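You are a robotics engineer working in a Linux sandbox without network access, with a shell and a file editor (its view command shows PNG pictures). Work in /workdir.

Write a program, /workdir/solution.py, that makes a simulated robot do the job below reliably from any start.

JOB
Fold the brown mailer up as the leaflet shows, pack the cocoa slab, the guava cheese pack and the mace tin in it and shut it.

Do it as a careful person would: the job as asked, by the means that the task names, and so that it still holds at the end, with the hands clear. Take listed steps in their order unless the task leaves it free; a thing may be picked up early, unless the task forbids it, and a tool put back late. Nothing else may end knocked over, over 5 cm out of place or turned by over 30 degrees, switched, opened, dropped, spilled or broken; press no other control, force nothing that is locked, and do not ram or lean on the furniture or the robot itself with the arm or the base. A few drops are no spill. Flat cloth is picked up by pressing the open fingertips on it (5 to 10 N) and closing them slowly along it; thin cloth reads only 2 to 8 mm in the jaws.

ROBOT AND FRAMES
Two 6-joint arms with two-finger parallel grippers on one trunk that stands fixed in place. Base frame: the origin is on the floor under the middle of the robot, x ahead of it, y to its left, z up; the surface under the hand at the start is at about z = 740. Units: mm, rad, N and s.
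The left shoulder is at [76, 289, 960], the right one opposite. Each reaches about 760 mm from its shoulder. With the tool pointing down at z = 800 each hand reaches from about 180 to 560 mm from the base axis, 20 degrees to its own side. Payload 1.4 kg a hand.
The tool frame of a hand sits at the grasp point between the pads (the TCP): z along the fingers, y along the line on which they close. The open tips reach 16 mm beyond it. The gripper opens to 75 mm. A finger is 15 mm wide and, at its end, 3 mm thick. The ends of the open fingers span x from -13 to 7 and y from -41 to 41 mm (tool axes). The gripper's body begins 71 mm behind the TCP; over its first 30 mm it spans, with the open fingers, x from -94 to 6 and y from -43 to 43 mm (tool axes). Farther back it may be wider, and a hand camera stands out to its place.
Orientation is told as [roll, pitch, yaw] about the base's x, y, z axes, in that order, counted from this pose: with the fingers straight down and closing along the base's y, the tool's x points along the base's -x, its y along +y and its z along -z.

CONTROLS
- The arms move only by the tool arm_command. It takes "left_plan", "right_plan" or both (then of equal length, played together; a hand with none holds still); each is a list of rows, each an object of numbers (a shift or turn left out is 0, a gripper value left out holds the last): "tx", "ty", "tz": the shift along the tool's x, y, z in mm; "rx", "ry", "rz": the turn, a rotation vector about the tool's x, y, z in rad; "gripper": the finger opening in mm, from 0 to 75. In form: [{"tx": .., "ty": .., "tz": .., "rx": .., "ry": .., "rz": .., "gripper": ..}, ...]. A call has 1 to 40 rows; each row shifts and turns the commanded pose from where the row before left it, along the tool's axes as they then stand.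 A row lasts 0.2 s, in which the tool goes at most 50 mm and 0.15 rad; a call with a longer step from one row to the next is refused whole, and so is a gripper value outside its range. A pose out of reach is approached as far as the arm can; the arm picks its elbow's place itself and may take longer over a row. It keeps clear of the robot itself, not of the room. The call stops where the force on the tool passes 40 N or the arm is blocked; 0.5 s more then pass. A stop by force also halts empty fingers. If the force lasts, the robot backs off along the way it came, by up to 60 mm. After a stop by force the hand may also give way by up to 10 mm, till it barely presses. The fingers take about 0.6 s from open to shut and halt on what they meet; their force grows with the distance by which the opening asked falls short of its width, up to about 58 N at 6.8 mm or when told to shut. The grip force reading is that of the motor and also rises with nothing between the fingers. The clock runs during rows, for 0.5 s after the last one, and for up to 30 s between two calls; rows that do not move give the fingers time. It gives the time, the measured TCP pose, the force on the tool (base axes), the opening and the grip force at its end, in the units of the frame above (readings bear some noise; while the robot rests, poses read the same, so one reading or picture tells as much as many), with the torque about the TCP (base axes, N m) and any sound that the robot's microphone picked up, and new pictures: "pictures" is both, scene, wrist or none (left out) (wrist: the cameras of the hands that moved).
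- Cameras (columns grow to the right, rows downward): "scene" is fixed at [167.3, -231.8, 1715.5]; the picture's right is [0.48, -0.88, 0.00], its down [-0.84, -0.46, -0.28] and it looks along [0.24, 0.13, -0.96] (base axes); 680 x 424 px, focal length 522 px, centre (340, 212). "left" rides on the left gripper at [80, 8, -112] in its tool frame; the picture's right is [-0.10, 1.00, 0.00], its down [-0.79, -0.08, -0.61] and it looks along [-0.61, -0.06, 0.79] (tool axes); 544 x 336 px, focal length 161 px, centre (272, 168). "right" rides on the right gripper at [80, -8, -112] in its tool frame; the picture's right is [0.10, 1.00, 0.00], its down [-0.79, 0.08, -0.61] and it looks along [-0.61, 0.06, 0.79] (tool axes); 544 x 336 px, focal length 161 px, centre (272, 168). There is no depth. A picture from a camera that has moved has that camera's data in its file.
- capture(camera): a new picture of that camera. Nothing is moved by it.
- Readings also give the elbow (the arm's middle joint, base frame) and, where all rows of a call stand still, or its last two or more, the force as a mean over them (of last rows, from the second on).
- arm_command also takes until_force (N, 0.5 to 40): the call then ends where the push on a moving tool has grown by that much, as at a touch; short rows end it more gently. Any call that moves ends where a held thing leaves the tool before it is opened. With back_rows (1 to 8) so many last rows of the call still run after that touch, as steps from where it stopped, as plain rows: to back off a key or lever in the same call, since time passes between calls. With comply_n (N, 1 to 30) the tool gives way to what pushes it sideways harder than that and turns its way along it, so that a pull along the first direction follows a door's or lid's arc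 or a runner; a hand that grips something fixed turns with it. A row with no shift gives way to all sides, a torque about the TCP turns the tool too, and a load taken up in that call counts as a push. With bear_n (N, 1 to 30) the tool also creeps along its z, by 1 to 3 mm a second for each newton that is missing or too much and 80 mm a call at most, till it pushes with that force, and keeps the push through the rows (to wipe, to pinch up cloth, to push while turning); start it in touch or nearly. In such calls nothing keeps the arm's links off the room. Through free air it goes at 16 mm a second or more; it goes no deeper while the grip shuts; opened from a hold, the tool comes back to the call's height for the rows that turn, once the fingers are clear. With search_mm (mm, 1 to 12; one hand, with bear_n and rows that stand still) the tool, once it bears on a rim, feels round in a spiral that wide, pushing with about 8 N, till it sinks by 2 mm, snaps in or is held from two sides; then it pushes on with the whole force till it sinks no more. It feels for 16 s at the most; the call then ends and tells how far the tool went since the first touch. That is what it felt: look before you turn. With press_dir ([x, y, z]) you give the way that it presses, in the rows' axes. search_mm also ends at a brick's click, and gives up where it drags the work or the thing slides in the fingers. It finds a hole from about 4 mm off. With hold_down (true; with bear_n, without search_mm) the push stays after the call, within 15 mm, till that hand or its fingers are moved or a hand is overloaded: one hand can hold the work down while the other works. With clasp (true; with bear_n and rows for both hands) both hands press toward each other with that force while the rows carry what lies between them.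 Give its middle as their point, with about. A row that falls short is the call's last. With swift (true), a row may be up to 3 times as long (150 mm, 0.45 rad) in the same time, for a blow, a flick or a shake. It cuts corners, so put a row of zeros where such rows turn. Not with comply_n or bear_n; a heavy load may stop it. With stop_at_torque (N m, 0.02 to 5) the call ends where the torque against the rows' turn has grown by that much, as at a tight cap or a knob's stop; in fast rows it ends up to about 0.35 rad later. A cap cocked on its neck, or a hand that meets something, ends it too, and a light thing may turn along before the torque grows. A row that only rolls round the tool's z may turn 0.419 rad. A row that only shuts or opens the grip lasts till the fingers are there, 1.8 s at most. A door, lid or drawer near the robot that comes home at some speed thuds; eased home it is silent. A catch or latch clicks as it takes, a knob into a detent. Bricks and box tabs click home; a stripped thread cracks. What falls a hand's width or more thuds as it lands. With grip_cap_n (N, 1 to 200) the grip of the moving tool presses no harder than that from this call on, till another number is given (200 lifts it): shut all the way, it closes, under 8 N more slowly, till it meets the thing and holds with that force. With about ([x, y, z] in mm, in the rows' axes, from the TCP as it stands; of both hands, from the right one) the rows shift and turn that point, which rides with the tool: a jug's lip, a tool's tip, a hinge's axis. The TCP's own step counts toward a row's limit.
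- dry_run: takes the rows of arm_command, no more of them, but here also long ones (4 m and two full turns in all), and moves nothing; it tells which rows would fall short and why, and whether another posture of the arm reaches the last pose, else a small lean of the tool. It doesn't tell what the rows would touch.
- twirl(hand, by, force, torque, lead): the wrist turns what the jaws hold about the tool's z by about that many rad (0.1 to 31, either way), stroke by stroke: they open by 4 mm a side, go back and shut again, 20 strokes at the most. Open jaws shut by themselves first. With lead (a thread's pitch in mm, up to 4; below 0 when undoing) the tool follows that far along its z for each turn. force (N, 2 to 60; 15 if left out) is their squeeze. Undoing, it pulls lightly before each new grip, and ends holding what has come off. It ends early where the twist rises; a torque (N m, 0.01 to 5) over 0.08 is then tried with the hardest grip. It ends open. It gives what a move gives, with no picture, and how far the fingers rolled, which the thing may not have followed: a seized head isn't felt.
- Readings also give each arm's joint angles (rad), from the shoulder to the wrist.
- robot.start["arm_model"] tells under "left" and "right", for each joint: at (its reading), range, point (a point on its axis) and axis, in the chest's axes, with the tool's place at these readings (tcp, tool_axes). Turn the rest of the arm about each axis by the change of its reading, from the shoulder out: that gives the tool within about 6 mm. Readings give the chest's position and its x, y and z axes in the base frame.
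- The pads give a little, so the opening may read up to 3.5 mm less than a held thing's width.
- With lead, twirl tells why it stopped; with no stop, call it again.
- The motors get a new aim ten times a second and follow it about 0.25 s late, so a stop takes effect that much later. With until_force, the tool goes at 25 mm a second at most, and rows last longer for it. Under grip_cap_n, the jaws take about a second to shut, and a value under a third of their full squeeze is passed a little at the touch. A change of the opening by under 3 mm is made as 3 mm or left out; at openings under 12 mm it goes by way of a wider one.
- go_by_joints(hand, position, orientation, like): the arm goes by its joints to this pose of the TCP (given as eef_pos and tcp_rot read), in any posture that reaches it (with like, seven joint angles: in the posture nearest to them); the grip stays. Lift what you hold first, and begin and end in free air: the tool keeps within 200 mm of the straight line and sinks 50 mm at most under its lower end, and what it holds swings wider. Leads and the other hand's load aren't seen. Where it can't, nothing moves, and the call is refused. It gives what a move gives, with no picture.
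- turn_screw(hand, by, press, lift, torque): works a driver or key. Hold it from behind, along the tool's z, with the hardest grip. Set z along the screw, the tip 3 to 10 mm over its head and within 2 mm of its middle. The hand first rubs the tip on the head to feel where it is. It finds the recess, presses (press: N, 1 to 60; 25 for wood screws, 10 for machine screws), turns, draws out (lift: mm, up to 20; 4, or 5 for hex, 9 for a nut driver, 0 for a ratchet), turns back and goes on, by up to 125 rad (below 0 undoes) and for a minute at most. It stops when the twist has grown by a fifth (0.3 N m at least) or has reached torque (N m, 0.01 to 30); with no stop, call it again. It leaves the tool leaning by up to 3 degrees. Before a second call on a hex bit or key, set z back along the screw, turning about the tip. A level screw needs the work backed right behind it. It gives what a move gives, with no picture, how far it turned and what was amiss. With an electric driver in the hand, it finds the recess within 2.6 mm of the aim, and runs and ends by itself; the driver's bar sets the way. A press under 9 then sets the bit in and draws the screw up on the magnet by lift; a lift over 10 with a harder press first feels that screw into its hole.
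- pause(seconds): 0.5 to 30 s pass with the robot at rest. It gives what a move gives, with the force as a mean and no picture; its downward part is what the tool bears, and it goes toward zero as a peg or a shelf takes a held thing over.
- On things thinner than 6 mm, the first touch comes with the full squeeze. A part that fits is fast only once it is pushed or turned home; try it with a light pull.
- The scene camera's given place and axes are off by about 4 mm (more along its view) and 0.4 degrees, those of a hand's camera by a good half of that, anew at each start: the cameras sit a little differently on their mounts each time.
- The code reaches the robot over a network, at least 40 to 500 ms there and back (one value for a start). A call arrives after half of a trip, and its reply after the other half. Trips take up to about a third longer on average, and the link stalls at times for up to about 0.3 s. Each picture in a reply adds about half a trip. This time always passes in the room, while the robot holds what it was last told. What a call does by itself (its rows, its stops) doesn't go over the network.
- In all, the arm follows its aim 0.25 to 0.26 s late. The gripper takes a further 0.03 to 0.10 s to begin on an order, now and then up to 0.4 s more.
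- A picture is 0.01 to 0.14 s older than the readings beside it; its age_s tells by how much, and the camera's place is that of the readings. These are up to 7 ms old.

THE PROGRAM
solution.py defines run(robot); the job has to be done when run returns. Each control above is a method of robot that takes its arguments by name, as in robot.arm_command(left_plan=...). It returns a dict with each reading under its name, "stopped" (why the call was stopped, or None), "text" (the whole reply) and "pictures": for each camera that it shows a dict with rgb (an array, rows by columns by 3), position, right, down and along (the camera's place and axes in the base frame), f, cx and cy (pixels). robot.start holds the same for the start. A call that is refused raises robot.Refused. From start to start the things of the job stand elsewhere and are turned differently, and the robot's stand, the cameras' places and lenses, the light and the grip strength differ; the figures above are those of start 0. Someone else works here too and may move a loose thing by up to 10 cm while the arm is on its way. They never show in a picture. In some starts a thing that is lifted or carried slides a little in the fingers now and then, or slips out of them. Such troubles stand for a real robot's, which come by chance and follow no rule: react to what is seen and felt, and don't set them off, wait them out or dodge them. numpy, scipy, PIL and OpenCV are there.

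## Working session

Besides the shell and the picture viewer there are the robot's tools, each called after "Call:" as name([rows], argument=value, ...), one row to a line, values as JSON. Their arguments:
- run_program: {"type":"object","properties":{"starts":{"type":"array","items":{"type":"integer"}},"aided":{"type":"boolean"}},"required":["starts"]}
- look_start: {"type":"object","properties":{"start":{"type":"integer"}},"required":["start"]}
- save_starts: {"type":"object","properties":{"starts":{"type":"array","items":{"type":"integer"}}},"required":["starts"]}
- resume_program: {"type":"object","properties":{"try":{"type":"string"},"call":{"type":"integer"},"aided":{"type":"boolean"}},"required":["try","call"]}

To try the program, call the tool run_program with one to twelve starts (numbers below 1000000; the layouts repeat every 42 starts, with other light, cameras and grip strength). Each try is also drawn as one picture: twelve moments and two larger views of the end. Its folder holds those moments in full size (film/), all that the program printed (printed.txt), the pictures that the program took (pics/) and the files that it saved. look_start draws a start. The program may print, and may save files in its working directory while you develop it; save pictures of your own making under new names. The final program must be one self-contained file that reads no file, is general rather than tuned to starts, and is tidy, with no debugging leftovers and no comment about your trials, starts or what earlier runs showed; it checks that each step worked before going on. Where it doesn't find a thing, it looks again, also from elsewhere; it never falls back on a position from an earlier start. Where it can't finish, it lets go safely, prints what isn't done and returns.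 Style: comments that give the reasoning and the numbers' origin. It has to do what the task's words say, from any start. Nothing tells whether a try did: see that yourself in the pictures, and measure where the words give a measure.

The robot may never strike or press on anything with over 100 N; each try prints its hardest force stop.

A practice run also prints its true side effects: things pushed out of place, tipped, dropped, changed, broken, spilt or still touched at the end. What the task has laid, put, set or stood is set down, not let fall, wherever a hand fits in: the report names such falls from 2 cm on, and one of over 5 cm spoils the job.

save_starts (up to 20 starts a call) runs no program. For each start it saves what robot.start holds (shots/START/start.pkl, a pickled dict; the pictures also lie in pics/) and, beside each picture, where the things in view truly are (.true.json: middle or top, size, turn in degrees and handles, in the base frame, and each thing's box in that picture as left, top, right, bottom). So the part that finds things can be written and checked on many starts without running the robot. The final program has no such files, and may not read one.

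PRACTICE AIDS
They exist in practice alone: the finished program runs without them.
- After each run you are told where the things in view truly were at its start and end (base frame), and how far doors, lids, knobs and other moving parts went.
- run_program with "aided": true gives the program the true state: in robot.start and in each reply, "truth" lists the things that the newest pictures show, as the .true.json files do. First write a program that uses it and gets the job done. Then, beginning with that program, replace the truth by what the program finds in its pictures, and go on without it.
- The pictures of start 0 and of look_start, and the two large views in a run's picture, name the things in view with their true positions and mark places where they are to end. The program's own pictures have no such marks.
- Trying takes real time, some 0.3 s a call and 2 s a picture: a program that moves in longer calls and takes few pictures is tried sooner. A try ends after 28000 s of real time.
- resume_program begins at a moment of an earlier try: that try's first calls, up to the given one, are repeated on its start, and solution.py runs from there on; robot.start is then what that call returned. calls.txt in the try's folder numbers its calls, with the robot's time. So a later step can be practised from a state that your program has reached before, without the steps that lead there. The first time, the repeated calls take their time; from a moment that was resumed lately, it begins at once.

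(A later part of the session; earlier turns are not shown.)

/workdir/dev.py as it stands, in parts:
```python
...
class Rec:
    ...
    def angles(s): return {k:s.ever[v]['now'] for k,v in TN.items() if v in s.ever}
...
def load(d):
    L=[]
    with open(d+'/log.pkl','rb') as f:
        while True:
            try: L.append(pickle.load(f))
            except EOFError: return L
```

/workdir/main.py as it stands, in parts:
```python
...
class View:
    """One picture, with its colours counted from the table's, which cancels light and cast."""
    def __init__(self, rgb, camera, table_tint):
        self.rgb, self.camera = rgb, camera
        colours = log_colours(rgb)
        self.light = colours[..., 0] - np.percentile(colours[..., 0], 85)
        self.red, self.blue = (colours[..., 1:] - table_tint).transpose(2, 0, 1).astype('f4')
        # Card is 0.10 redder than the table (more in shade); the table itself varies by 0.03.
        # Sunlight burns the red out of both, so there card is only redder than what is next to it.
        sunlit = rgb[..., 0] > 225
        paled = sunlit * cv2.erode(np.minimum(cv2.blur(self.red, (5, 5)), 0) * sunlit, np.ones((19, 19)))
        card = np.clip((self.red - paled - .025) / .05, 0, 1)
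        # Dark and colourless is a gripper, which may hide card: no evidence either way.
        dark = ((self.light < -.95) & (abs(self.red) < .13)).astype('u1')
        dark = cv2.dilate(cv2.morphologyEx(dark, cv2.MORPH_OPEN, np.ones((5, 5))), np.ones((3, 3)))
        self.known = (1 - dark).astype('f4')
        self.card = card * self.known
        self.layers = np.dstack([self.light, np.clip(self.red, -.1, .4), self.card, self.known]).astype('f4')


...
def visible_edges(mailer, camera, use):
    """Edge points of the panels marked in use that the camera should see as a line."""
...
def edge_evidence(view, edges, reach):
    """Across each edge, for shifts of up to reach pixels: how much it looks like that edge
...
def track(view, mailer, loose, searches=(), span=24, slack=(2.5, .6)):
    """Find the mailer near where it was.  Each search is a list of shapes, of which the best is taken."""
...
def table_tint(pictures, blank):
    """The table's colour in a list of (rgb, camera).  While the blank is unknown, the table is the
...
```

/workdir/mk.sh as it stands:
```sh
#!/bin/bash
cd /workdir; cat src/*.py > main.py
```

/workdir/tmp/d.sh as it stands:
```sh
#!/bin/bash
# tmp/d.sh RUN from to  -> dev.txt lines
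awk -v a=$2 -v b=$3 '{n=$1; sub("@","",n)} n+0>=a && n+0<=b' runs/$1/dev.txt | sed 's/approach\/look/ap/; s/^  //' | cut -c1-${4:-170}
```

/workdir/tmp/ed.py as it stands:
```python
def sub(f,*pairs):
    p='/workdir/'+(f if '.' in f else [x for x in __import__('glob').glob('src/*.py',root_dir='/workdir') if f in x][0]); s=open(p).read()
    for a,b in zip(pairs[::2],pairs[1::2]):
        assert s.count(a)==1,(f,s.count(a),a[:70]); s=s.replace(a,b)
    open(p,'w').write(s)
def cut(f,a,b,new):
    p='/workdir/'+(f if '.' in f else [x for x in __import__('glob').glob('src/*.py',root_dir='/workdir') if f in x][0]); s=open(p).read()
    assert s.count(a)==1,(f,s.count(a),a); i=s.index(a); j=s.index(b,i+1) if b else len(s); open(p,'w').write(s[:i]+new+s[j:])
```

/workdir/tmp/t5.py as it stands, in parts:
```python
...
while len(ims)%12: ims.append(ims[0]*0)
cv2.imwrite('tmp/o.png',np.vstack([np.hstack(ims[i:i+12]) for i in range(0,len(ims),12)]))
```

```bash
cd /workdir && cat > tmp/t9.py <<'E'
import sys,pickle,glob; sys.path[:0]=['/workdir','/workdir/tmp']
import numpy as np, main as M, old as O, time
S=pickle.load(open('tmp/surveys.pkl','rb')); T=pickle.load(open('tmp/tints.pkl','rb')); R=[]; t0=time.time()
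for s in list(S)[::-1][int(sys.argv[1])::2]:
    if S[s][0]<'runs/081': continue
    for f in glob.glob(S[s][0]+'/see*.pkl'):
        rgb,cam,tint,m,loose,ranges,ang,truth,who=pickle.load(open(f,'rb'))
        if (rgb[...,0]>225).mean()<.08 or time.time()-t0>500: continue
        k=min(T[s][0],key=lambda k:abs(T[s][0][k]-tint).sum()); r=[]
        for X,t in (O,tint),(M,T[s][1][k]):
            fit=M.track(X.View(rgb,cam,t),m,loose,ranges)
            r+=[fit.share,max([abs(fit.mailer.angles[n]-ang[n]) for q in ranges for n in q[0] if n in ang]+[0])]
        R.append((f[5:-4],*r))
pickle.dump(R,open(f'tmp/r{sys.argv[1]}.pkl','wb'))
E
(python3 tmp/t9.py 0 & python3 tmp/t9.py 1; wait); python3 - <<'E'
import pickle,numpy as np
R=sum((pickle.load(open(f'/workdir/tmp/r{k}.pkl','rb')) for k in(0,1)),[]); a=np.array([r[1:] for r in R]); print(len(a),a.mean(0),np.percentile(a[:,::2],[1,5,25],axis=0).round(2).tolist())
for i in np.r_[np.argsort(a[:,2]-a[:,0])[[0,1,2,3,4,5,-6,-5,-4,-3,-2,-1]],np.argsort(a[:,3]-a[:,1])[[0,1,2,-3,-2,-1]]]: print(R[i][0],a[i].round(2))
E
```

```text
728 [0.88267432 2.1727265  0.87904385 2.26027664] [[0.33, 0.59], [0.73, 0.72], [0.86, 0.85]]
083_start2/see241 [0.96 2.11 0.82 2.05]
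090_start206/see234 [0.84 3.38 0.71 3.29]
081_start0/see248 [0.84 0.92 0.71 0.59]
083_start70/see252 [0.92 0.   0.8  0.  ]
090_start206/see257 [0.93 0.   0.82 0.  ]
090_start206/see312 [0.82 0.   0.71 0.  ]
085_start21/see308 [0.79 0.   0.85 0.  ]
085_start24/see96 [0.05 0.   0.11 0.  ]
090_start190/see242 [0.69 0.8  0.83 0.44]
090_start204/see89 [0.33 0.   0.59 0.  ]
090_start204/see93 [0.34 0.   0.63 0.  ]
090_start204/see74 [0.34 0.   0.85 0.  ]
081_start0/see484 [0.97 6.27 0.99 3.11]
081_start0/see197 [0.92 3.42 0.9  0.55]
082_start29/see185 [0.92 4.06 0.93 2.34]
085_start26/see452 [ 0.99  2.71  0.98 12.77]
090_start172/see307 [ 0.9   0.49  0.9  15.51]
081_start0/see464 [ 0.86  3.52  0.86 25.28]
```

```bash
cd /workdir && cat > tmp/lay.py <<'E'
import sys,pickle; sys.path[:0]=['/workdir','/workdir/tmp']
import numpy as np, cv2, main as M, old as O
T=pickle.load(open('tmp/tints.pkl','rb'))
rows=[]
for f in sys.argv[1:]:
    rgb,cam,tint,m,loose,ranges,ang,truth,who=pickle.load(open('runs/'+f+'.pkl','rb')); row=[]
    s=f.split('/')[0].split('start')[1]; new=tint
    if s in T: k=min(T[s][0],key=lambda k:abs(T[s][0][k]-tint).sum()); new=T[s][1][k]
    for X,t in (O,tint),(M,new):
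        v=X.View(rgb,cam,t); fit=M.track(v,m,loose,ranges)
        print(f,t.round(3),round(fit.share,2),round(fit.matched),who,{n:(round(fit.mailer.angles[n]),round(ang[n])) for q in ranges for n in q[0]})
        e=M.visible_edges(fit.mailer,cam,np.ones(len(M.NAMES),bool)); ev,kn,_=M.edge_evidence(v,e,2)
        im=rgb[...,::-1].copy()
        for p,b,k,o in zip(e.pixel,ev.max(1),kn[:,2],e.outline):
            cv2.circle(im,tuple(np.rint(p).astype(int)),1,(255,0,0) if not k else (0,255,0) if b>.2 else (0,0,255),-1)
        row+=[im,np.dstack([(1-v.known)*255,v.card*255,v.card*255]).astype('u1')]
    rows.append(np.hstack(row[1:]))
cv2.imwrite('tmp/o.png',cv2.resize(np.vstack(rows),None,fx=.85,fy=.85,interpolation=cv2.INTER_AREA))
E
python3 tmp/lay.py 083_start2/see241 090_start206/see234 090_start172/see307 081_start0/see464 085_start26/see452
```

```text
083_start2/see241 [ 0.063 -0.161] 0.96 118 insist/measure_ear/look {'back': (73, 73), 'front ear-': (81, 83)}
083_start2/see241 [ 0.064 -0.161] 0.82 101 insist/measure_ear/look {'back': (74, 73), 'front ear-': (81, 83)}
090_start206/see234 [ 0.135 -0.243] 0.84 119 insist/measure_back/look {'back': (37, 38), 'back ear+': (-1, 0), 'back ear-': (3, 0)}
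090_start206/see234 [ 0.129 -0.233] 0.71 101 insist/measure_back/look {'back': (38, 38), 'back ear+': (-2, 0), 'back ear-': (3, 0)}
090_start172/see307 [ 0.089 -0.179] 0.9 113 insist/measure_ear/look {'back': (88, 89), 'back ear+': (102, 102)}
090_start172/see307 [ 0.092 -0.189] 0.9 114 insist/measure_ear/look {'back': (88, 89), 'back ear+': (87, 102)}
081_start0/see464 [ 0.105 -0.22 ] 0.86 84 insist/tuck {'lid': (13, 10), 'flap': (49, 50)}
081_start0/see464 [ 0.108 -0.221] 0.86 77 insist/tuck {'lid': (13, 10), 'flap': (24, 50)}
085_start26/see452 [ 0.045 -0.163] 0.99 70 insist/measure_lid/look {'lid': (89, 92), 'flap': (87, 88)}
085_start26/see452 [ 0.047 -0.169] 0.98 70 insist/measure_lid/look {'lid': (89, 92), 'flap': (101, 88)}
```

View /workdir/tmp/o.png

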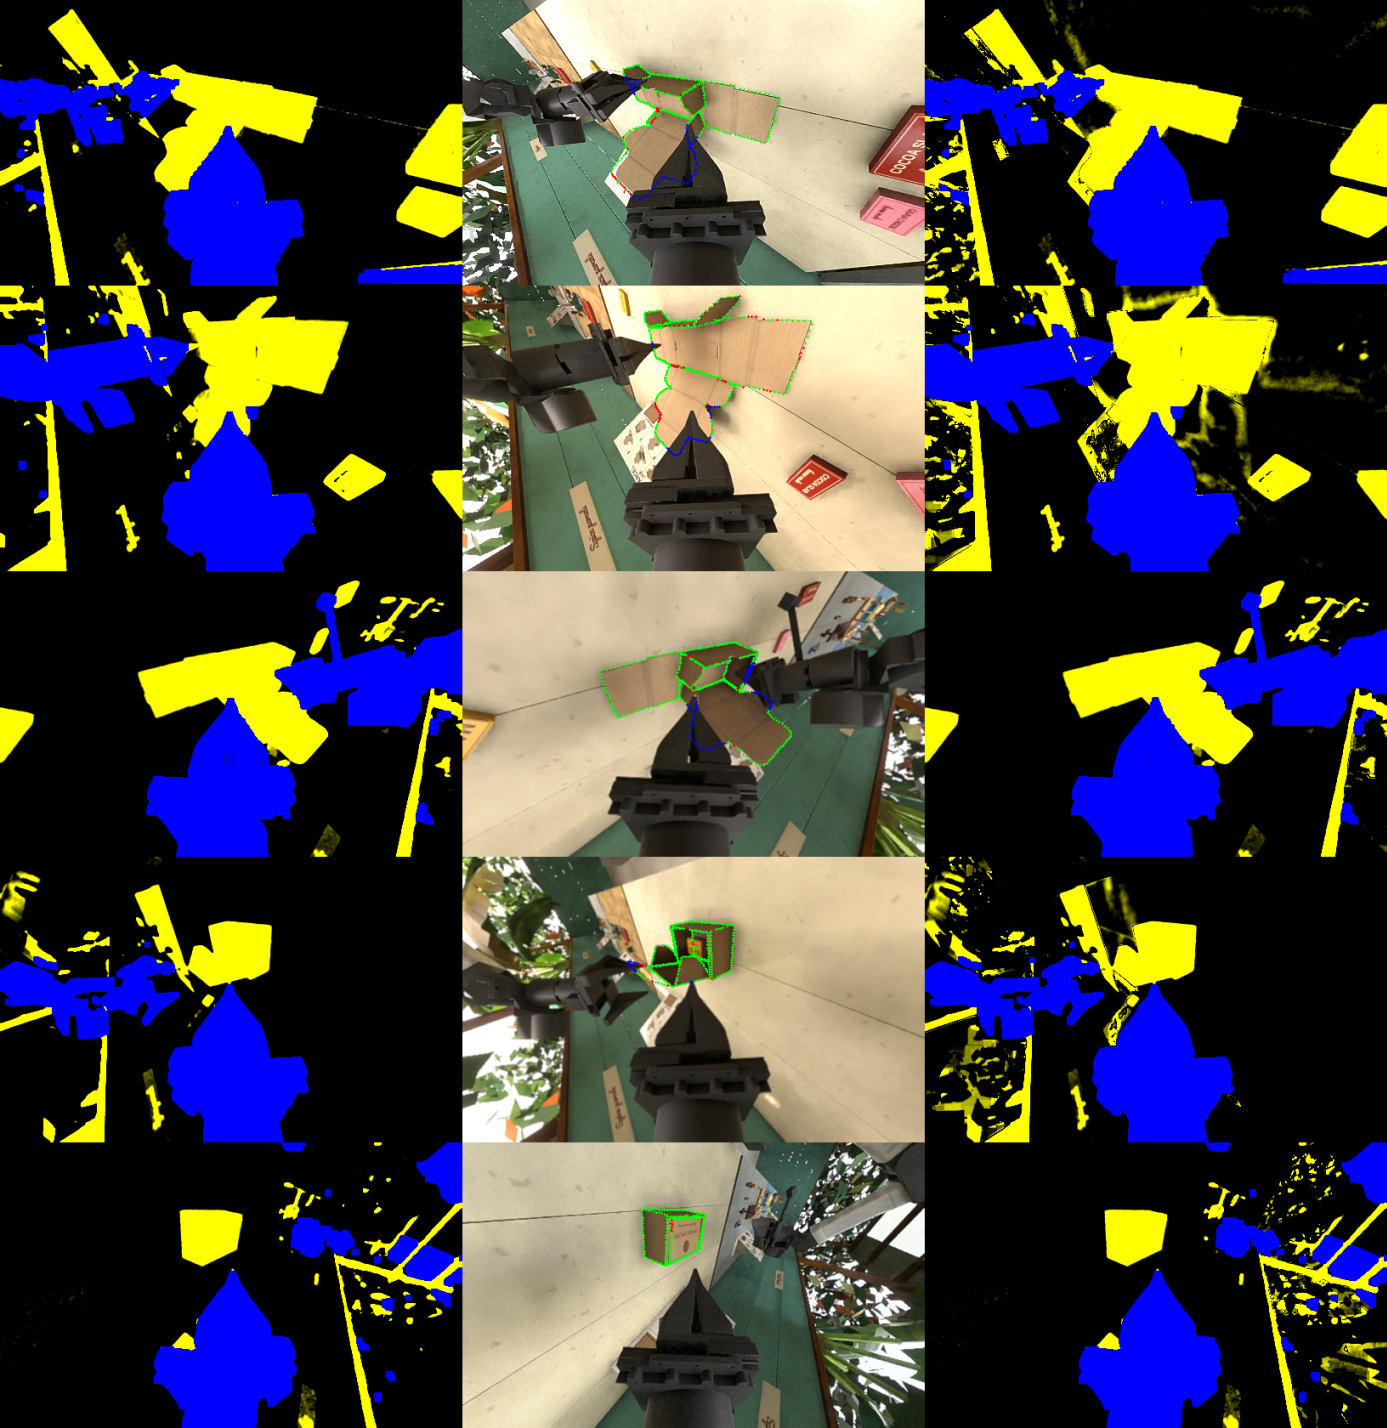

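```bash
cd /workdir && cat > tmp/e1.py <<'E'
from ed import *
cut('30','        # Card is 0.10 redder','        # Dark and colourless','''        # Card is 0.10 redder than the table (more in shade); the table itself varies by 0.03.
        # Where sunlight burns the table out to white, the card beside it is only redder than white.
        white = ((rgb[..., 1] > 228) & (colours[..., 1] < .015)).astype('u1')
        sunlit = cv2.dilate(cv2.erode(white, np.ones((7, 7))), np.ones((31, 31))) * (rgb[..., 0] > 225)
        card = np.clip((self.red + sunlit * table_tint[0] - .025) / .05, 0, 1).astype('f4')
''')
E
(cd tmp; python3 e1.py); ./mk.sh; (python3 tmp/t9.py 0 & python3 tmp/t9.py 1; wait); python3 - <<'E'
import pickle,numpy as np
R=sum((pickle.load(open(f'/workdir/tmp/r{k}.pkl','rb')) for k in(0,1)),[]); a=np.array([r[1:] for r in R]); print(len(a),a.mean(0),np.percentile(a[:,::2],[1,5,25],axis=0).round(2).tolist())
for i in np.r_[np.argsort(a[:,2]-a[:,0])[[0,1,2,3,4,5,-6,-5,-4,-3,-2,-1]],np.argsort(a[:,3]-a[:,1])[[0,1,2,-3,-2,-1]]]: print(R[i][0],a[i].round(2))
E
python3 tmp/t3.py | awk '{print $1,$2,$3,$7}' | sed 's/0\././g' | paste - - - - - - - -
```

```text
728 [0.88267432 2.1727265  0.88422063 2.22796257] [[0.33, 0.58], [0.73, 0.73], [0.86, 0.86]]
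081_start0/see248 [0.84 0.92 0.72 0.55]
081_start0/see313 [0.86 0.   0.77 0.  ]
083_start2/see212 [0.75 4.55 0.67 4.16]
085_start21/see243 [0.93 1.77 0.85 1.86]
082_start39/see252 [0.87 0.   0.81 0.  ]
085_start21/see226 [0.83 0.   0.78 0.  ]
083_start48/see300 [0.88 0.   0.92 0.  ]
085_start32/see303 [ 0.87 10.69  0.91 10.62]
090_start190/see242 [0.69 0.8  0.83 0.44]
090_start204/see93 [0.34 0.   0.57 0.  ]
090_start204/see89 [0.33 0.   0.59 0.  ]
090_start204/see74 [0.34 0.   0.88 0.  ]
081_start0/see484 [0.97 6.27 0.99 2.97]
081_start0/see197 [0.92 3.42 0.9  0.55]
082_start29/see185 [0.92 4.06 0.93 2.33]
083_start48/see547 [ 0.96  4.16  0.96 11.54]
085_start26/see452 [ 0.99  2.71  0.98 12.77]
090_start172/see307 [ 0.9   0.49  0.9  15.51]
11 .84 .84 .79	20 .65 .65 .65	34 .72 .72 .72	0 .78 .78 .78	1 .65 .65 .65	12 .74 .74 .74	29 .87 .87 .87	3 .86 .86 .86
39 .66 .66 .67	6 .68 .68 .68	8 .72 .72 .72	28 .69 .70 .70	36 .70 .70 .70	15 .78 .78 .78	2 .85 .85 .85	23 .79 .79 .79
30 .74 .74 .74	33 .88 .88 .88	37 .81 .81 .81	45 .86 .86 .86	48 .71 .71 .72	50 .72 .72 .72	64 .80 .80 .80	70 .73 .73 .73
78 .69 .69 .70	131 .68 .68 .68	143 .76 .76 .75	18 .81 .81 .81	19 .65 .65 .65	21 .73 .73 .73	24 .68 .68 .68	25 .79 .79 .79
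26 .68 .68 .68	27 .77 .77 .77	31 .73 .73 .73	32 .75 .75 .75	172 .80 .80 .80	173 .72 .72 .72	176 .69 .69 .69	185 .75 .75 .75
190 .73 .73 .73	192 .69 .69 .69	202 .75 .75 .75	203 .77 .77 .76	204 .57 .58 .44	206 .79 .79 .78	208 .81 .81 .81	209 .87 .87 .87
```

```bash
cd /workdir && tmp/d.sh 090_start202 226 242; echo; tmp/d.sh 090_start203 246 262; echo; grep -n "^@" runs/090_start208/dev.txt | tail -32 | cut -c1-90
```

```text
227 see l insist/measure_ear/look ok 1 0.92/116 [-11   0   0] B:70/69 fe-:82/83
@227 493s try 1: a side wall would not lock
231 see l right_back/ap ok 1 0.77/71 [2 0 0] 
234 see l right_back/ap ok 1 0.73/65 [ 3 -1  0] 
236 505s insist/lock_side/right_back be+=-14 at=(408,5,743,-89,1) STOP row 17 (left hand): the arm was blocked; the commanded pose is now the  l[ 44 143 141]g0.0
236 MISHAP stopped in row 17 (left hand): the arm was blocked; the comm
237 508s insist/let_go at=(408,4,741,-89,0) r[ 94 -53  97]g39.7
239 512s measure_side/look/travel B=72 lid=0 l[ 109 -100  188]g0.0
240 see l check/measure_side/look ok 1 0.93/143 [-11  -2   0] B:71/72 o-:-1/0 t-:1/-0 i-:1/-0
@240 512s try 2: a side wall would not lock
242 see r hold/ap ok 1 0.82/122 [-13   0   0] 

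248 see l right_back/ap ok 1 0.75/64 [9 5 0] 
251 see l insist/lock_side/right_back BAD 2 0.60/60 [6 0 0] B:67/67
253 554s lock_side/roll_side/hold B=69 at=(379,-4,742,-91,0) r[ 43 -50  45]g2.9
255 558s ap/travel  STOP row 6 (left hand): the arm was blocked; the commanded pose is now the m l[225 135  14]g0.0
255 MISHAP stopped in row 6 (left hand): the arm was blocked; the comma
259 see l check/measure_side/look ok 1 0.95/146 [-3  5  1] B:68/69 o-:-1/0 t-:1/0 i-:1/-0
@259 565s try 2: a side wall would not lock
261 see r hold/ap ok 1 0.85/124 [-4  8  1] 

22:@122 251s STEP the front wall
23:@122 251s try 1: the front wall would not stand
31:@134 276s try 2: the front wall would not stand
39:@147 303s try 3: the front wall would not stand
46:@162 366s STEP the back wall
47:@162 366s try 1: the back wall would not stand
60:@183 425s try 2: the back wall would not stand
68:@197 486s STEP setting the box square
69:@197 486s try 1: the box could not be set square
74:@206 507s STEP the first side
75:@206 507s try 1: a back ear would not stay in
80:@216 542s try 1: a front ear would not stay in
85:@226 579s try 1: a side wall would not lock
114:@267 668s STEP the second side
115:@267 668s try 1: a front ear would not stay in
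122:@281 720s try 1: a back ear would not stay in
127:@291 755s try 1: a side wall would not lock
143:@310 795s try 2: a side wall would not lock
154:@327 836s try 3: a side wall would not lock
167:@346 887s STEP packing the cocoa slab
168:@346 887s try 1: the cocoa slab could not be packed
175:@360 926s STEP packing the guava cheese pack
176:@360 926s try 1: the guava cheese pack could not be packed
183:@374 958s STEP packing the mace tin
184:@374 958s try 1: the mace tin could not be packed
191:@388 993s STEP the right wing
192:@388 993s try 1: a wing would not stay in
199:@405 1035s STEP the left wing
200:@405 1035s try 1: a wing would not stay in
208:@422 1076s STEP shutting the lid
209:@422 1076s try 1: the flap would not bend
215:@432 1116s try 1: the lid would not stay shut
```

```bash
cd /workdir; cat src/80_fold.py
```

```text
# ---------------------------------------------------------------- folding the box

FRONT_CREASE, BACK_CREASE = vec(0, -FLOOR_V, CARD / 2), vec(0, FLOOR_V, CARD / 2)
SIDE_CREASE = vec(FLOOR_U, 0, CARD / 2)

# Closed fingers that pin the card down, each clear of the panel being raised meanwhile.
PIN_FOR_FRONT = Pose(vec(25, 28, CARD), attitude(vec(-.7, 0, -1), -EY), 0)
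PIN_FOR_BACK = Pose(vec(25, -15, CARD), attitude(vec(-.3, 0, -1), EX), 0, vec(6, 0, 16))
PIN_OUTSIDE = Pose(vec(137, 0, CARD), attitude(vec(-.7, 0, -1), -EY), 0)
# The jaws across the upright front wall; the higher grip also clears a finished side wall.
LOW_PINCH = Pose(vec(45, -FLOOR_V, 42), aimed(40, 0, 0), 0)
HIGH_PINCH = Pose(vec(42, -FLOOR_V, 50), aimed(46, 0, 0), 0)


def risen(out, angle):
    """Along a panel that has risen by this angle from the direction out, and the way it goes on."""
    return out * cos(angle) + UP * sin(angle), UP * cos(angle) - out * sin(angle)


def fingertip(gap, which):
    """The point of one finger (which = 1 or -1, along the tool's y)."""
    return vec(6, which * gap / 2, 16)


def straddle(tilt, lean=0):
    """Jaws that close along v, pointing toward the lid by tilt and inward by lean.  Finger 1 is in front."""
    return attitude(vec(0, sin(tilt), -cos(tilt)), EX) @ turn(EY, -lean)


def rocker(tilt, width, gap=None):
    """The rear fingertip on the floor just behind the front crease, with the jaws this wide."""
    return Pose(vec(35, 3 - FLOOR_V, CARD), straddle(tilt), gap, vec(0, -width / 2, 16))


def wall_shapes(wall, ears):
    """What the front or back wall may look like.  Once it has been pushed far enough to stand,
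    its ears have met the flat side walls and are bent back."""
    return [{**shape, **dict.fromkeys((wall + ' ear+', wall + ' ear-'), np.interp(shape[wall], [66, 86], [0, ears]))}
            for shape in anywhere(wall, 0, 118)]


def behind_front(angle, force=0, beyond=0):
    """The front finger of the open jaws against the outside of the front wall."""
    along, onward = risen(-EY, angle)
    reach = np.interp(angle, [4, 22, 45, 90, 150], [62, 57, 52, 52, 54]) + beyond
    return Pose(FRONT_CREASE + EX * 24 + along * reach, straddle(np.interp(angle, [0, 45], [16, 22]), 22),
                75, fingertip(75, 1), onward * force)


def behind_back(angle, force=0, low=False):
    """Closed fingers, from the side, behind the back wall and what hangs on it.  They bear on
    the flap, where little force is needed, or low on the lid; past upright, on the wall itself."""
    along, onward = risen(EY, angle)
    if low:
        u, reach = np.interp(angle, [45, 90, 120], [52, 50, 45]), np.interp(angle, [50, 95, 120], [84, 80, 57])
        behind = np.interp(angle, [30, 90, 150], [4, 1.5, 3])
    else:
        u, reach = np.interp(angle, [15, 45, 90], [35, 40, 45]), np.interp(angle, [40, 92, 120], [172, 165, 57])
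        behind = np.interp(angle, [15, 45, 90, 150], [22, 11, 1.5, 3])
    elevation = np.interp(angle, [15, 30, 80, 115], [25, 18, 17, 45])
    return Pose(BACK_CREASE + EX * u + along * reach - onward * behind, aimed(elevation, 0, 90),
                0, fingertip(0, 1), onward * force)


def scheduled(table, angle):
    """The attitude at this angle, from rows of (angle, elevation, azimuth, roll)."""
    angles, *columns = np.array(table).T
    return aimed(*(np.interp(angle, angles, column) for column in columns))


# Attitudes that keep the hand off the card and the wrist within its range while an ear swings in.
EAR_ATTITUDES = {
    'back': [(-20, 40, 0, 80), (40, 45, 10, 80), (70, 40, 20, 80), (100, 35, 30, 80), (125, 32, 45, 80), (150, 30, 50, 80)],
    'front': [(-20, 50, 30, 110), (10, 50, 40, 90), (40, 45, 40, 80), (70, 40, 50, 60), (100, 35, 50, 40),
              (125, 35, 40, 30), (150, 40, 20, 20)]}


def behind_ear(wall, angle, force=0):
    """Closed fingers low on an ear's outside; pushed higher up, it would jam on the floor."""
    end = 1 if wall == 'back' else -1
    along, onward = vec(cos(angle), -end * sin(angle), 0), vec(-sin(angle), -end * cos(angle), 0)
    return Pose(vec(EAR_U, 53 * end, 13) + 39 * along - 6 * onward, scheduled(EAR_ATTITUDES[wall], angle),
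                0, force=onward * force)


def side_creases(side):
    return [sided(name, side) for name in ('outer', 'top', 'inner')]


def side_shapes(side, bends):
    return [dict(zip(side_creases(side), (outer, *bend))) for outer in range(0, 92, 3) for bend in bends]


def fork(point, tilt, lean, width, which, force):
    """Jaws that close across a side wall, pointing inward by tilt and toward the lid by lean.
    Finger 1 is the upper or inner one."""
    return Pose(point + EY * 5, aimed(90 - tilt, 0, 90) @ turn(EY, -lean), width, fingertip(width, which), force)


def under_side(angle, force=0):
    """The upper finger under the side's three panels, which rise as one."""
    along, onward = risen(EX, angle)
    return fork(SIDE_CREASE + along * np.interp(angle, [2, 20, 50], [104, 106, 100]), np.interp(angle, [30, 94], [55, 45]),
                np.interp(angle, [5, 50], [0, 42]), np.interp(angle, [32, 80], [0, 45]), 1, onward * force)


def over_top(angle, force=0):
    """The same finger, going round the top of the upright outer wall."""
    along, onward = risen(EX, angle)
    return fork(SIDE_CREASE + UP * WALL + along * 35.5, 45, 42, 45, 1, onward * force)


def against_side(angle, force=0):
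    """The lower finger against an outer wall whose inner wall is already bent over."""
    along, onward = risen(EX, angle)
    return fork(SIDE_CREASE + along * 53 - onward * 2, 45, 42, 45, -1, onward * force)


def astride(z, width, gap=None, tilt=0, force=(0, 0, 0)):
    """The outer fingertip against the upright outer wall at height z, the other finger inside."""
    return fork(vec(FLOOR_U + 2.2, 0, z), tilt, 42, width, -1, vec(*force)).but(gap=width if gap is None else gap)


# The creases of a side's top and inner wall, from straight to rolled in.
SIDE_BENDS = [(2, 2), (20, 8), (45, 15), (52, 35), (52, 55), (52, 70), (58, 90), (70, 109)]
WALL_GRIP = astride(30, 9, 0)
ON_RIDGE = Pose(vec(78, -10, RIM + 2), aimed(88, 0, 0), 0)


class Folder(Clearer):
    """Folds the walls.  A crease that is held at some angle for 15 to 25 s springs back to
    about 0.6 of it, so walls and ears are pushed to about 150 degrees to rest upright."""

    def __init__(self, robot):
        super().__init__(robot)
        self.locked = set()  # sides whose tab has clicked home

    def pin(self, side, pose, force, blind=False):
        (self.travel if blind else self.approach)(side, pose.shifted(0, 0, 70))
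        self.arms[side].holding = pose
        self.move(side, touch(pose, force), 60)

    def unpin(self, side):
        arm = self.arms[side]
        self.move(side, [arm.holding, arm.holding.shifted(0, 0, 80)], 120)
        arm.holding = None

    def shut_on(self, side, poses, width, force):
        """Shut the jaws during these poses, and make sure that they hold card of this width."""
        self.move(side, poses, grip_cap_n=force)
        if abs(self.arms[side].gap - width) > 1.8:
            raise Mishap('the jaws missed the card')

    def hold(self, side, grip, down=0):
        """Hold the box by its front wall or by a locked side wall, and bring it back to its
        work place if it has strayed.  The jaws also set the front wall upright."""
        arm = self.arms[side]
        if arm.holding and arm.gap < 1:
            self.let_go(side)
        if not arm.holding and grip is WALL_GRIP:
            self.approach(side, grip.but(gap=40).shifted(0, 0, 60), wherever=True)
            self.move(side, [grip.but(gap=40)], 80)
            self.shut_on(side, [grip] * 7, 9, 20)
        elif not arm.holding:
            def across():
                return grip.turned(EX, 90 - self.angle('front'), FRONT_CREASE)

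            self.approach(side, across().but(gap=46).backed(50).shifted(0, 0, 25), wherever=True)
            self.move(side, [across().but(gap=46)], 80)
            self.shut_on(side, [across()] * 7, CARD, 20)
            self.expect({'front': 90}, 3)
        arm.holding = grip
        if self.astray(14, 4):
            spin = self.work.axes @ self.mailer.axes.T
            arm.frame = Mailer(self.work.origin + spin @ (arm.frame.origin - self.mailer.origin), spin @ arm.frame.axes)
            self.move(side, [grip] * 2, 40)
            self.believe(-side, self.mailer.at(*self.work.origin[:2], self.work.yaw))
        self.move(side, [grip.pressing(down)] * 2)

    def release(self, side):
        arm = self.arms[side]
        if arm.holding:
            opened = arm.holding.but(gap=40)
            way = ([opened.shifted(0, 0, 60), opened.shifted(90, 0, 70)] if arm.holding is WALL_GRIP
                   else [opened.backed(60).shifted(0, 0, 20)])
            self.move(side, [arm.holding] + [opened] * 3 + way, 120)
            arm.holding = None

    def grip_of(self, side):
        """How this hand can hold the box as far as it is folded."""
        return HIGH_PINCH if len(self.locked) == 2 else WALL_GRIP if side in self.locked else LOW_PINCH

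    def bring_back(self):
        """Return a mailer that has strayed to its work place."""
        if self.angle('front') < 60:
            return self.drag()
        side = next(iter(self.locked)) if len(self.locked) == 1 else self.hand_for(self.mailer)
        self.release(-side)
        self.stand_by(-side)
        self.hold(side, self.grip_of(side))
        self.release(side)
        self.look(side, FROM_CORNER)

    def insist(self, what, attempt, measure, done, tries=6):
        """Persist with a step that needs the mailer at its work place."""
        self.persist(what, lambda: self.bring_back() if self.astray() else attempt(), done, tries, measure)

    def stand_by(self, side):
        self.travel(side, Pose(vec(240, -10, 140), aimed(70, 0, 45), 0))

    # Front and back wall

    def prise_front(self, side):
        """No finger fits under the flat card.  So one fingertip presses the floor, the other
        finger grips the front wall's cut edge, and the hand rocks back and lifts it."""
        arm = self.arms[side]
        self.stand_by(-side)
        self.approach(side, rocker(2.5, 75, 75).shifted(0, 0, 25))
        self.look(side, rocker(2.5, 75).shifted(0, 0, 14))
        self.move(side, touch(rocker(2.5, 75), 15), 60)
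        self.move(side, [rocker(2.5, 73, 0).pressing(15)] * 4, grip_cap_n=12)
        tilt = 2.5
        for further in -10, -24:
            if arm.gap > 54:  # much less than the wall's height: the edge has slipped
                tilt = further
                self.move(side, [rocker(tilt, arm.gap).pressing(15)])
        if arm.gap > 54:
            self.wait(2)
        width = arm.gap
        self.move(side, [rocker(tilt * .5, width).pressing(15), rocker(tilt * .45, width, 75).pressing(3),
                         rocker(tilt * .45, width), rocker(tilt * .4, width).shifted(0, 0, 10),
                         rocker(tilt * .2, 75).shifted(0, 0, 40)])

    def measure_front(self, side):
        self.look(side, facing(vec(50, -60, 10), aimed(45, 0, 90), 130), wall_shapes('front', -22))

    def push_front(self, side):
        self.stand_by(side)
        self.pin(-side, PIN_FOR_FRONT, 26)
        start = max(3, self.angle('front') - 15)
        self.approach(side, behind_front(start, beyond=15).shifted(0, 0, 40))
        self.move(side, [behind_front(start, beyond=15), behind_front(start + 1)], 50)
        self.sweep(side, behind_front, (start + 1, 0), (max(45, start + 10), 3), (100, 4.5), (135, 6), (152, 14))
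        self.wait(25)
        self.sweep(side, behind_front, (152, 3), (80, 0))
        self.move(side, [behind_front(75).shifted(0, -5, 50)])
        self.unpin(-side)
        self.stand_by(-side)

    def raise_front(self):
        side = -self.lead_side
        self.insist('the front wall would not stand',
                    lambda: self.push_front(side) if self.angle('front') > 8 else self.prise_front(side),
                    partial(self.measure_front, side), lambda: self.angle('front') > 72, 12)

    def measure_back(self, side):
        self.expect({'lid': 0, 'flap': 0})
        self.look(side, facing(vec(50, 70, 50), aimed(40, 0, 90), 170), wall_shapes('back', -15))

    def lift_back(self, side):
        """The other hand tips the blank by its front wall, so that a finger gets under the flap."""
        self.stand_by(side)
        self.hold(-side, LOW_PINCH)
        under = Pose(vec(30, 226, 4), aimed(36, 0, 90), 0, fingertip(0, 1))
        self.approach(side, under.shifted(100, -5, 35))
        tipped = [LOW_PINCH.turned(EY, angle, EX * 128) for angle in (0, 7, 14)]
        self.move(-side, tipped[1:], 60)
        self.move(side, [under.shifted(70, 0, 0), under], 80)
        self.move(side, [behind_back(15)], 60, other=tipped[::-1])
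        self.release(-side)
        self.pin(-side, PIN_FOR_BACK, 22, blind=True)  # the blank is still propped on the finger
        # Beyond 78 degrees the flap would meet the hand that pins the floor.
        self.sweep(side, behind_back, (15, .5), (50, 1.1), (82, 1.2))
        self.wait(6)
        self.sweep(side, behind_back, (82, 1), (30, 0))
        self.move(side, [behind_back(28).shifted(130, 0, 10)])
        self.unpin(-side)

    def push_back(self, side):
        self.stand_by(side)
        self.pin(-side, PIN_OUTSIDE, 26)
        start = min(self.angle('back') - 15, 70)
        self.approach(side, behind_back(start).shifted(110, 0, 10))
        self.move(side, [behind_back(start)])
        self.sweep(side, behind_back, (start, 0), (95, 1.5), (135, 5), (150, 13))
        self.wait(20)
        self.sweep(side, partial(behind_back, low=True), (150, 4), (80, 0))
        self.move(side, [behind_back(75, low=True).shifted(110, 0, 20)])
        self.unpin(-side)

    def raise_back(self):
        side = self.lead_side
        self.insist('the back wall would not stand',
                    lambda: self.push_back(side) if self.angle('back') > 28 else self.lift_back(side),
                    partial(self.measure_back, side), lambda: self.angle('back') > 83, 8)

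    def square_up(self, side):
        """With both walls up the box is short, and can be shifted away from the trunk."""
        def room(x):
            return on_map(self.board, np.array([vec(x + 200, y, 0) for y in range(-200, 201, 20)])).min()

        def shift():
            self.stand_by(-side)
            self.hold(side, LOW_PINCH)
            self.look(-side, FROM_CORNER)

        self.work = self.mailer.at(max(range(370, 391, 5), key=lambda x: (min(room(x), 10), x)), 0, -90)
        self.persist('the box could not be set square', shift, lambda: not self.astray(14, 5))

    # Ears and side walls

    def push_ear(self, side, wall):
        name, path = sided(wall + ' ear', side), partial(behind_ear, wall)
        self.hold(-side, self.grip_of(-side), 8)
        start = min(self.angle(name), 70) - 30
        self.approach(side, path(start).shifted(50, 0, 45))
        self.move(side, [path(start).shifted(20, 0, 12), path(start)], 80)
        self.sweep(side, path, (start, 0), (max(50, start + 10), 1.8), (95, 2.5), (150, 3.5))
        self.wait(15)
        self.sweep(side, path, (150, 2), (70, 0))
        self.move(side, [path(70).shifted(60, 0, 45)], 120)
        self.expect({name: 90})

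    def measure_ear(self, side, wall):
        self.look(side, facing(vec(80, 0, 30), aimed(50, 10, 80), 130),
                  anywhere('back', 50, 110), anywhere(sided(wall + ' ear', side), -40, 130))

    def right_back(self, side):
        """An ear leaves its wall leaning out, and would then keep the side wall's top from closing.
        But from 91 degrees on the lid's wing would catch the rising side, so the wall is nudged
        up from below, far from its crease."""
        self.hold(-side, LOW_PINCH, 8)
        start, aim = self.angle('back') - 10, 87
        self.approach(side, behind_back(start).shifted(110, 0, 10))
        self.move(side, [behind_back(start)], 120)
        for _ in range(4):
            self.move(side, [behind_back(angle) for angle in (aim - 5, aim, aim, aim, 79)], 40)
            if not self.see(side, anywhere('back', 60, 100)) or self.angle('back') > 86:
                break
            aim += min(88 - self.angle('back'), 3)
        self.move(side, [behind_back(75).shifted(120, 0, 10)])

    def get_under(self, side):
        """The holder tips the box until the finger can slip under the flat side's end."""
        holder, grip = -side, self.grip_of(-side)
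        self.approach(side, under_side(2).shifted(65, 0, 50))
        pivot, most = (FLOOR_U + CARD / 2, 7) if holder in self.locked else (128, 11)
        tipped = [grip.turned(EY, angle, EX * pivot) for angle in (0, most / 2, most)]
        self.move(holder, tipped[1:], 60)
        self.move(side, [under_side(2).shifted(50, 0, 0), under_side(2).shifted(-8, 0, 0)], 80)
        self.move(holder, tipped[1::-1] + [grip.pressing(8)], 60)

    def raise_side(self, side, start):
        """Swing the straight side up on the finger, with a look half way and one at the top."""
        creases, half = side_creases(side), max(45, start + 10)
        self.sweep(side, under_side, (start, 0), (half, 1))
        if self.see(side, side_shapes(side, [(0, 0), (8, 7)])) and self.angle(creases[0]) < half - 20:
            raise Mishap('the finger is not under the side')
        self.sweep(side, under_side, (half, 1), (94, 1.4))
        self.expect(dict(zip(creases, (90, 10, 8))), 2)
        if not self.locked and self.see(side, anywhere('back', 60, 100)) and self.angle('back') < 82:
            self.sweep(side, under_side, (94, 0), (25, 0))
            raise Mishap('the side has knocked the back wall')

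    def roll_side(self, side, outer, bent):
        """Raise the outer wall and roll the inner one over the ears, into the fork of the jaws.
        After an earlier try the outer wall has risen, and the inner one may be bent over."""
        holder, start = -side, max(3, outer - 20)
        grip = HIGH_PINCH if self.locked and bent > 60 else self.grip_of(holder)
        self.hold(holder, grip, 8 * (outer > 12))
        if bent > 60:
            self.approach(side, against_side(start).shifted(50, 0, 20))
            self.sweep(side, against_side, (start, 0), (90, 2))
        else:
            if outer > 12:
                self.approach(side, under_side(start).shifted(65, 0, 10))
            else:
                self.get_under(side)
            self.raise_side(side, start)
            self.move(side, [over_top(angle, 3) for angle in (105, 118, 132, 145)], 40)
        if grip is WALL_GRIP:
            self.release(holder)  # there is no room for it beside the upright fork
        self.move(side, [astride(55, 45, tilt=30, force=(-2, 0, -2.5)), astride(55, 45, tilt=20, force=(-1, 0, -3)),
                         astride(55, 45, tilt=10, force=(0, 0, -3)), astride(55, 45, force=(0, 0, -3))], 40)
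        self.move(side, [astride(38, 45, force=(0, 0, -2.5)), astride(15, 45, force=(0, 0, -2))], 40)

    def stroke_side(self, side, width):
        """Grip the double wall lightly and pull it down until the tab clicks or the pads slide.
        The wall gives with a snap, so the grip often comes out too hard; it is then taken anew,
        with a corrected width (8.5 N per mm).  Returns that width."""
        arm, clicks = self.arms[side], self.clicks
        for _ in range(5):
            self.move(side, [astride(20, 9, 13.5)] * 2 + [astride(28, 9, 13.5)] * 2)
            grip = astride(28, 9, width)
            self.move(side, [grip] * 4)
            width = min(width + np.clip((arm.squeeze - 12) / 8.5, -.6, .3), 9.6)
            if 6 < arm.squeeze < 18 or self.clicks > clicks:
                break
        for down in 12, 17, 22:
            if self.clicks == clicks and self.where(side, grip.tool).point[2] > 17:
                self.move(side, [grip.pressing(down)] * 2)
        self.move(side, [grip.shifted(0, 0, -6)])
        return width

    def squeeze_side(self, side):
        """A hard squeeze low down brings the tab to its slot, but the pads then keep the inner
        wall from sinking.  So a light stroke follows, and both are repeated until the tab clicks."""
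        arm, clicks, light = self.arms[side], self.clicks, 7.8
        for force in 30, 36, 42, 42, 42:
            widths = [w for w in (40, 33, 26, 20, 15, 11) if w < arm.gap] + [10] * 5
            self.move(side, [astride(16, width, 0) for width in widths], 60, grip_cap_n=force)
            if 7 < arm.gap < 10 and self.clicks == clicks:
                light = self.stroke_side(side, light)
            if arm.gap < 7 or self.clicks > clicks:  # under 7 mm it is no double wall
                return
            self.move(side, [astride(18, 9, arm.gap + 5)] * 2)

    def measure_side(self, side):
        if side not in self.locked:
            self.release(-side)
            self.look(side, FROM_CORNER, anywhere('back', 60, 100), side_shapes(side, SIDE_BENDS))

    def lock_side(self, side):
        """One try at rolling a side wall in until its tab clicks.  A press on the ridge levels it,
        and also sends home a tab that has only just entered its slot."""
        if not self.locked and self.angle('back') < 85:
            self.right_back(side)
        outer, top, inner = map(self.angle, side_creases(side))
        clicks = self.clicks
        if outer > 75:
            self.approach(side, WALL_GRIP.but(gap=45).shifted(0, 0, 60))
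            self.move(side, [astride(16, 20, 45)], 80)
        else:
            self.expect(dict(zip(side_creases(side), (outer, top, inner))))
            self.roll_side(side, outer, top + inner)
        self.squeeze_side(side)
        # Without the click the wall may spring open, so the jaws make room for it.
        width = 26 if self.clicks > clicks else 70
        self.move(side, [astride(20, part, width) for part in np.linspace(9, width, 4)] + [astride(100, width)], 80)
        if self.clicks == clicks:
            self.measure_side(side)
            if self.angle(sided('outer', side)) < 82:
                return
        ears = [sided(wall + ' ear', side) for wall in ('front', 'back')]
        self.expect({**dict.fromkeys(ears + ['front', 'back'], 89), **dict(zip(side_creases(side), (90, 86, 94)))}, .5)
        self.approach(side, ON_RIDGE.shifted(0, 0, 45), wherever=True)
        self.move(side, touch(ON_RIDGE, 20) + [ON_RIDGE.pressing(20)] * 4, 60)
        self.move(side, [ON_RIDGE, ON_RIDGE.shifted(0, 0, 40)], 80)

    def fold_side(self, side):
        def check():
            if self.clicks > clicks:
                self.locked.add(side)
            self.measure_side(side)

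        for wall in ('front', 'back') if self.locked else ('back', 'front'):
            self.insist(f'a {wall} ear would not stay in', partial(self.push_ear, side, wall),
                        partial(self.measure_ear, side, wall), lambda: self.angle(sided(wall + ' ear', side)) > 72)
        clicks = self.clicks
        self.insist('a side wall would not lock', partial(self.lock_side, side), check, lambda: side in self.locked)
        self.release(-side)
```

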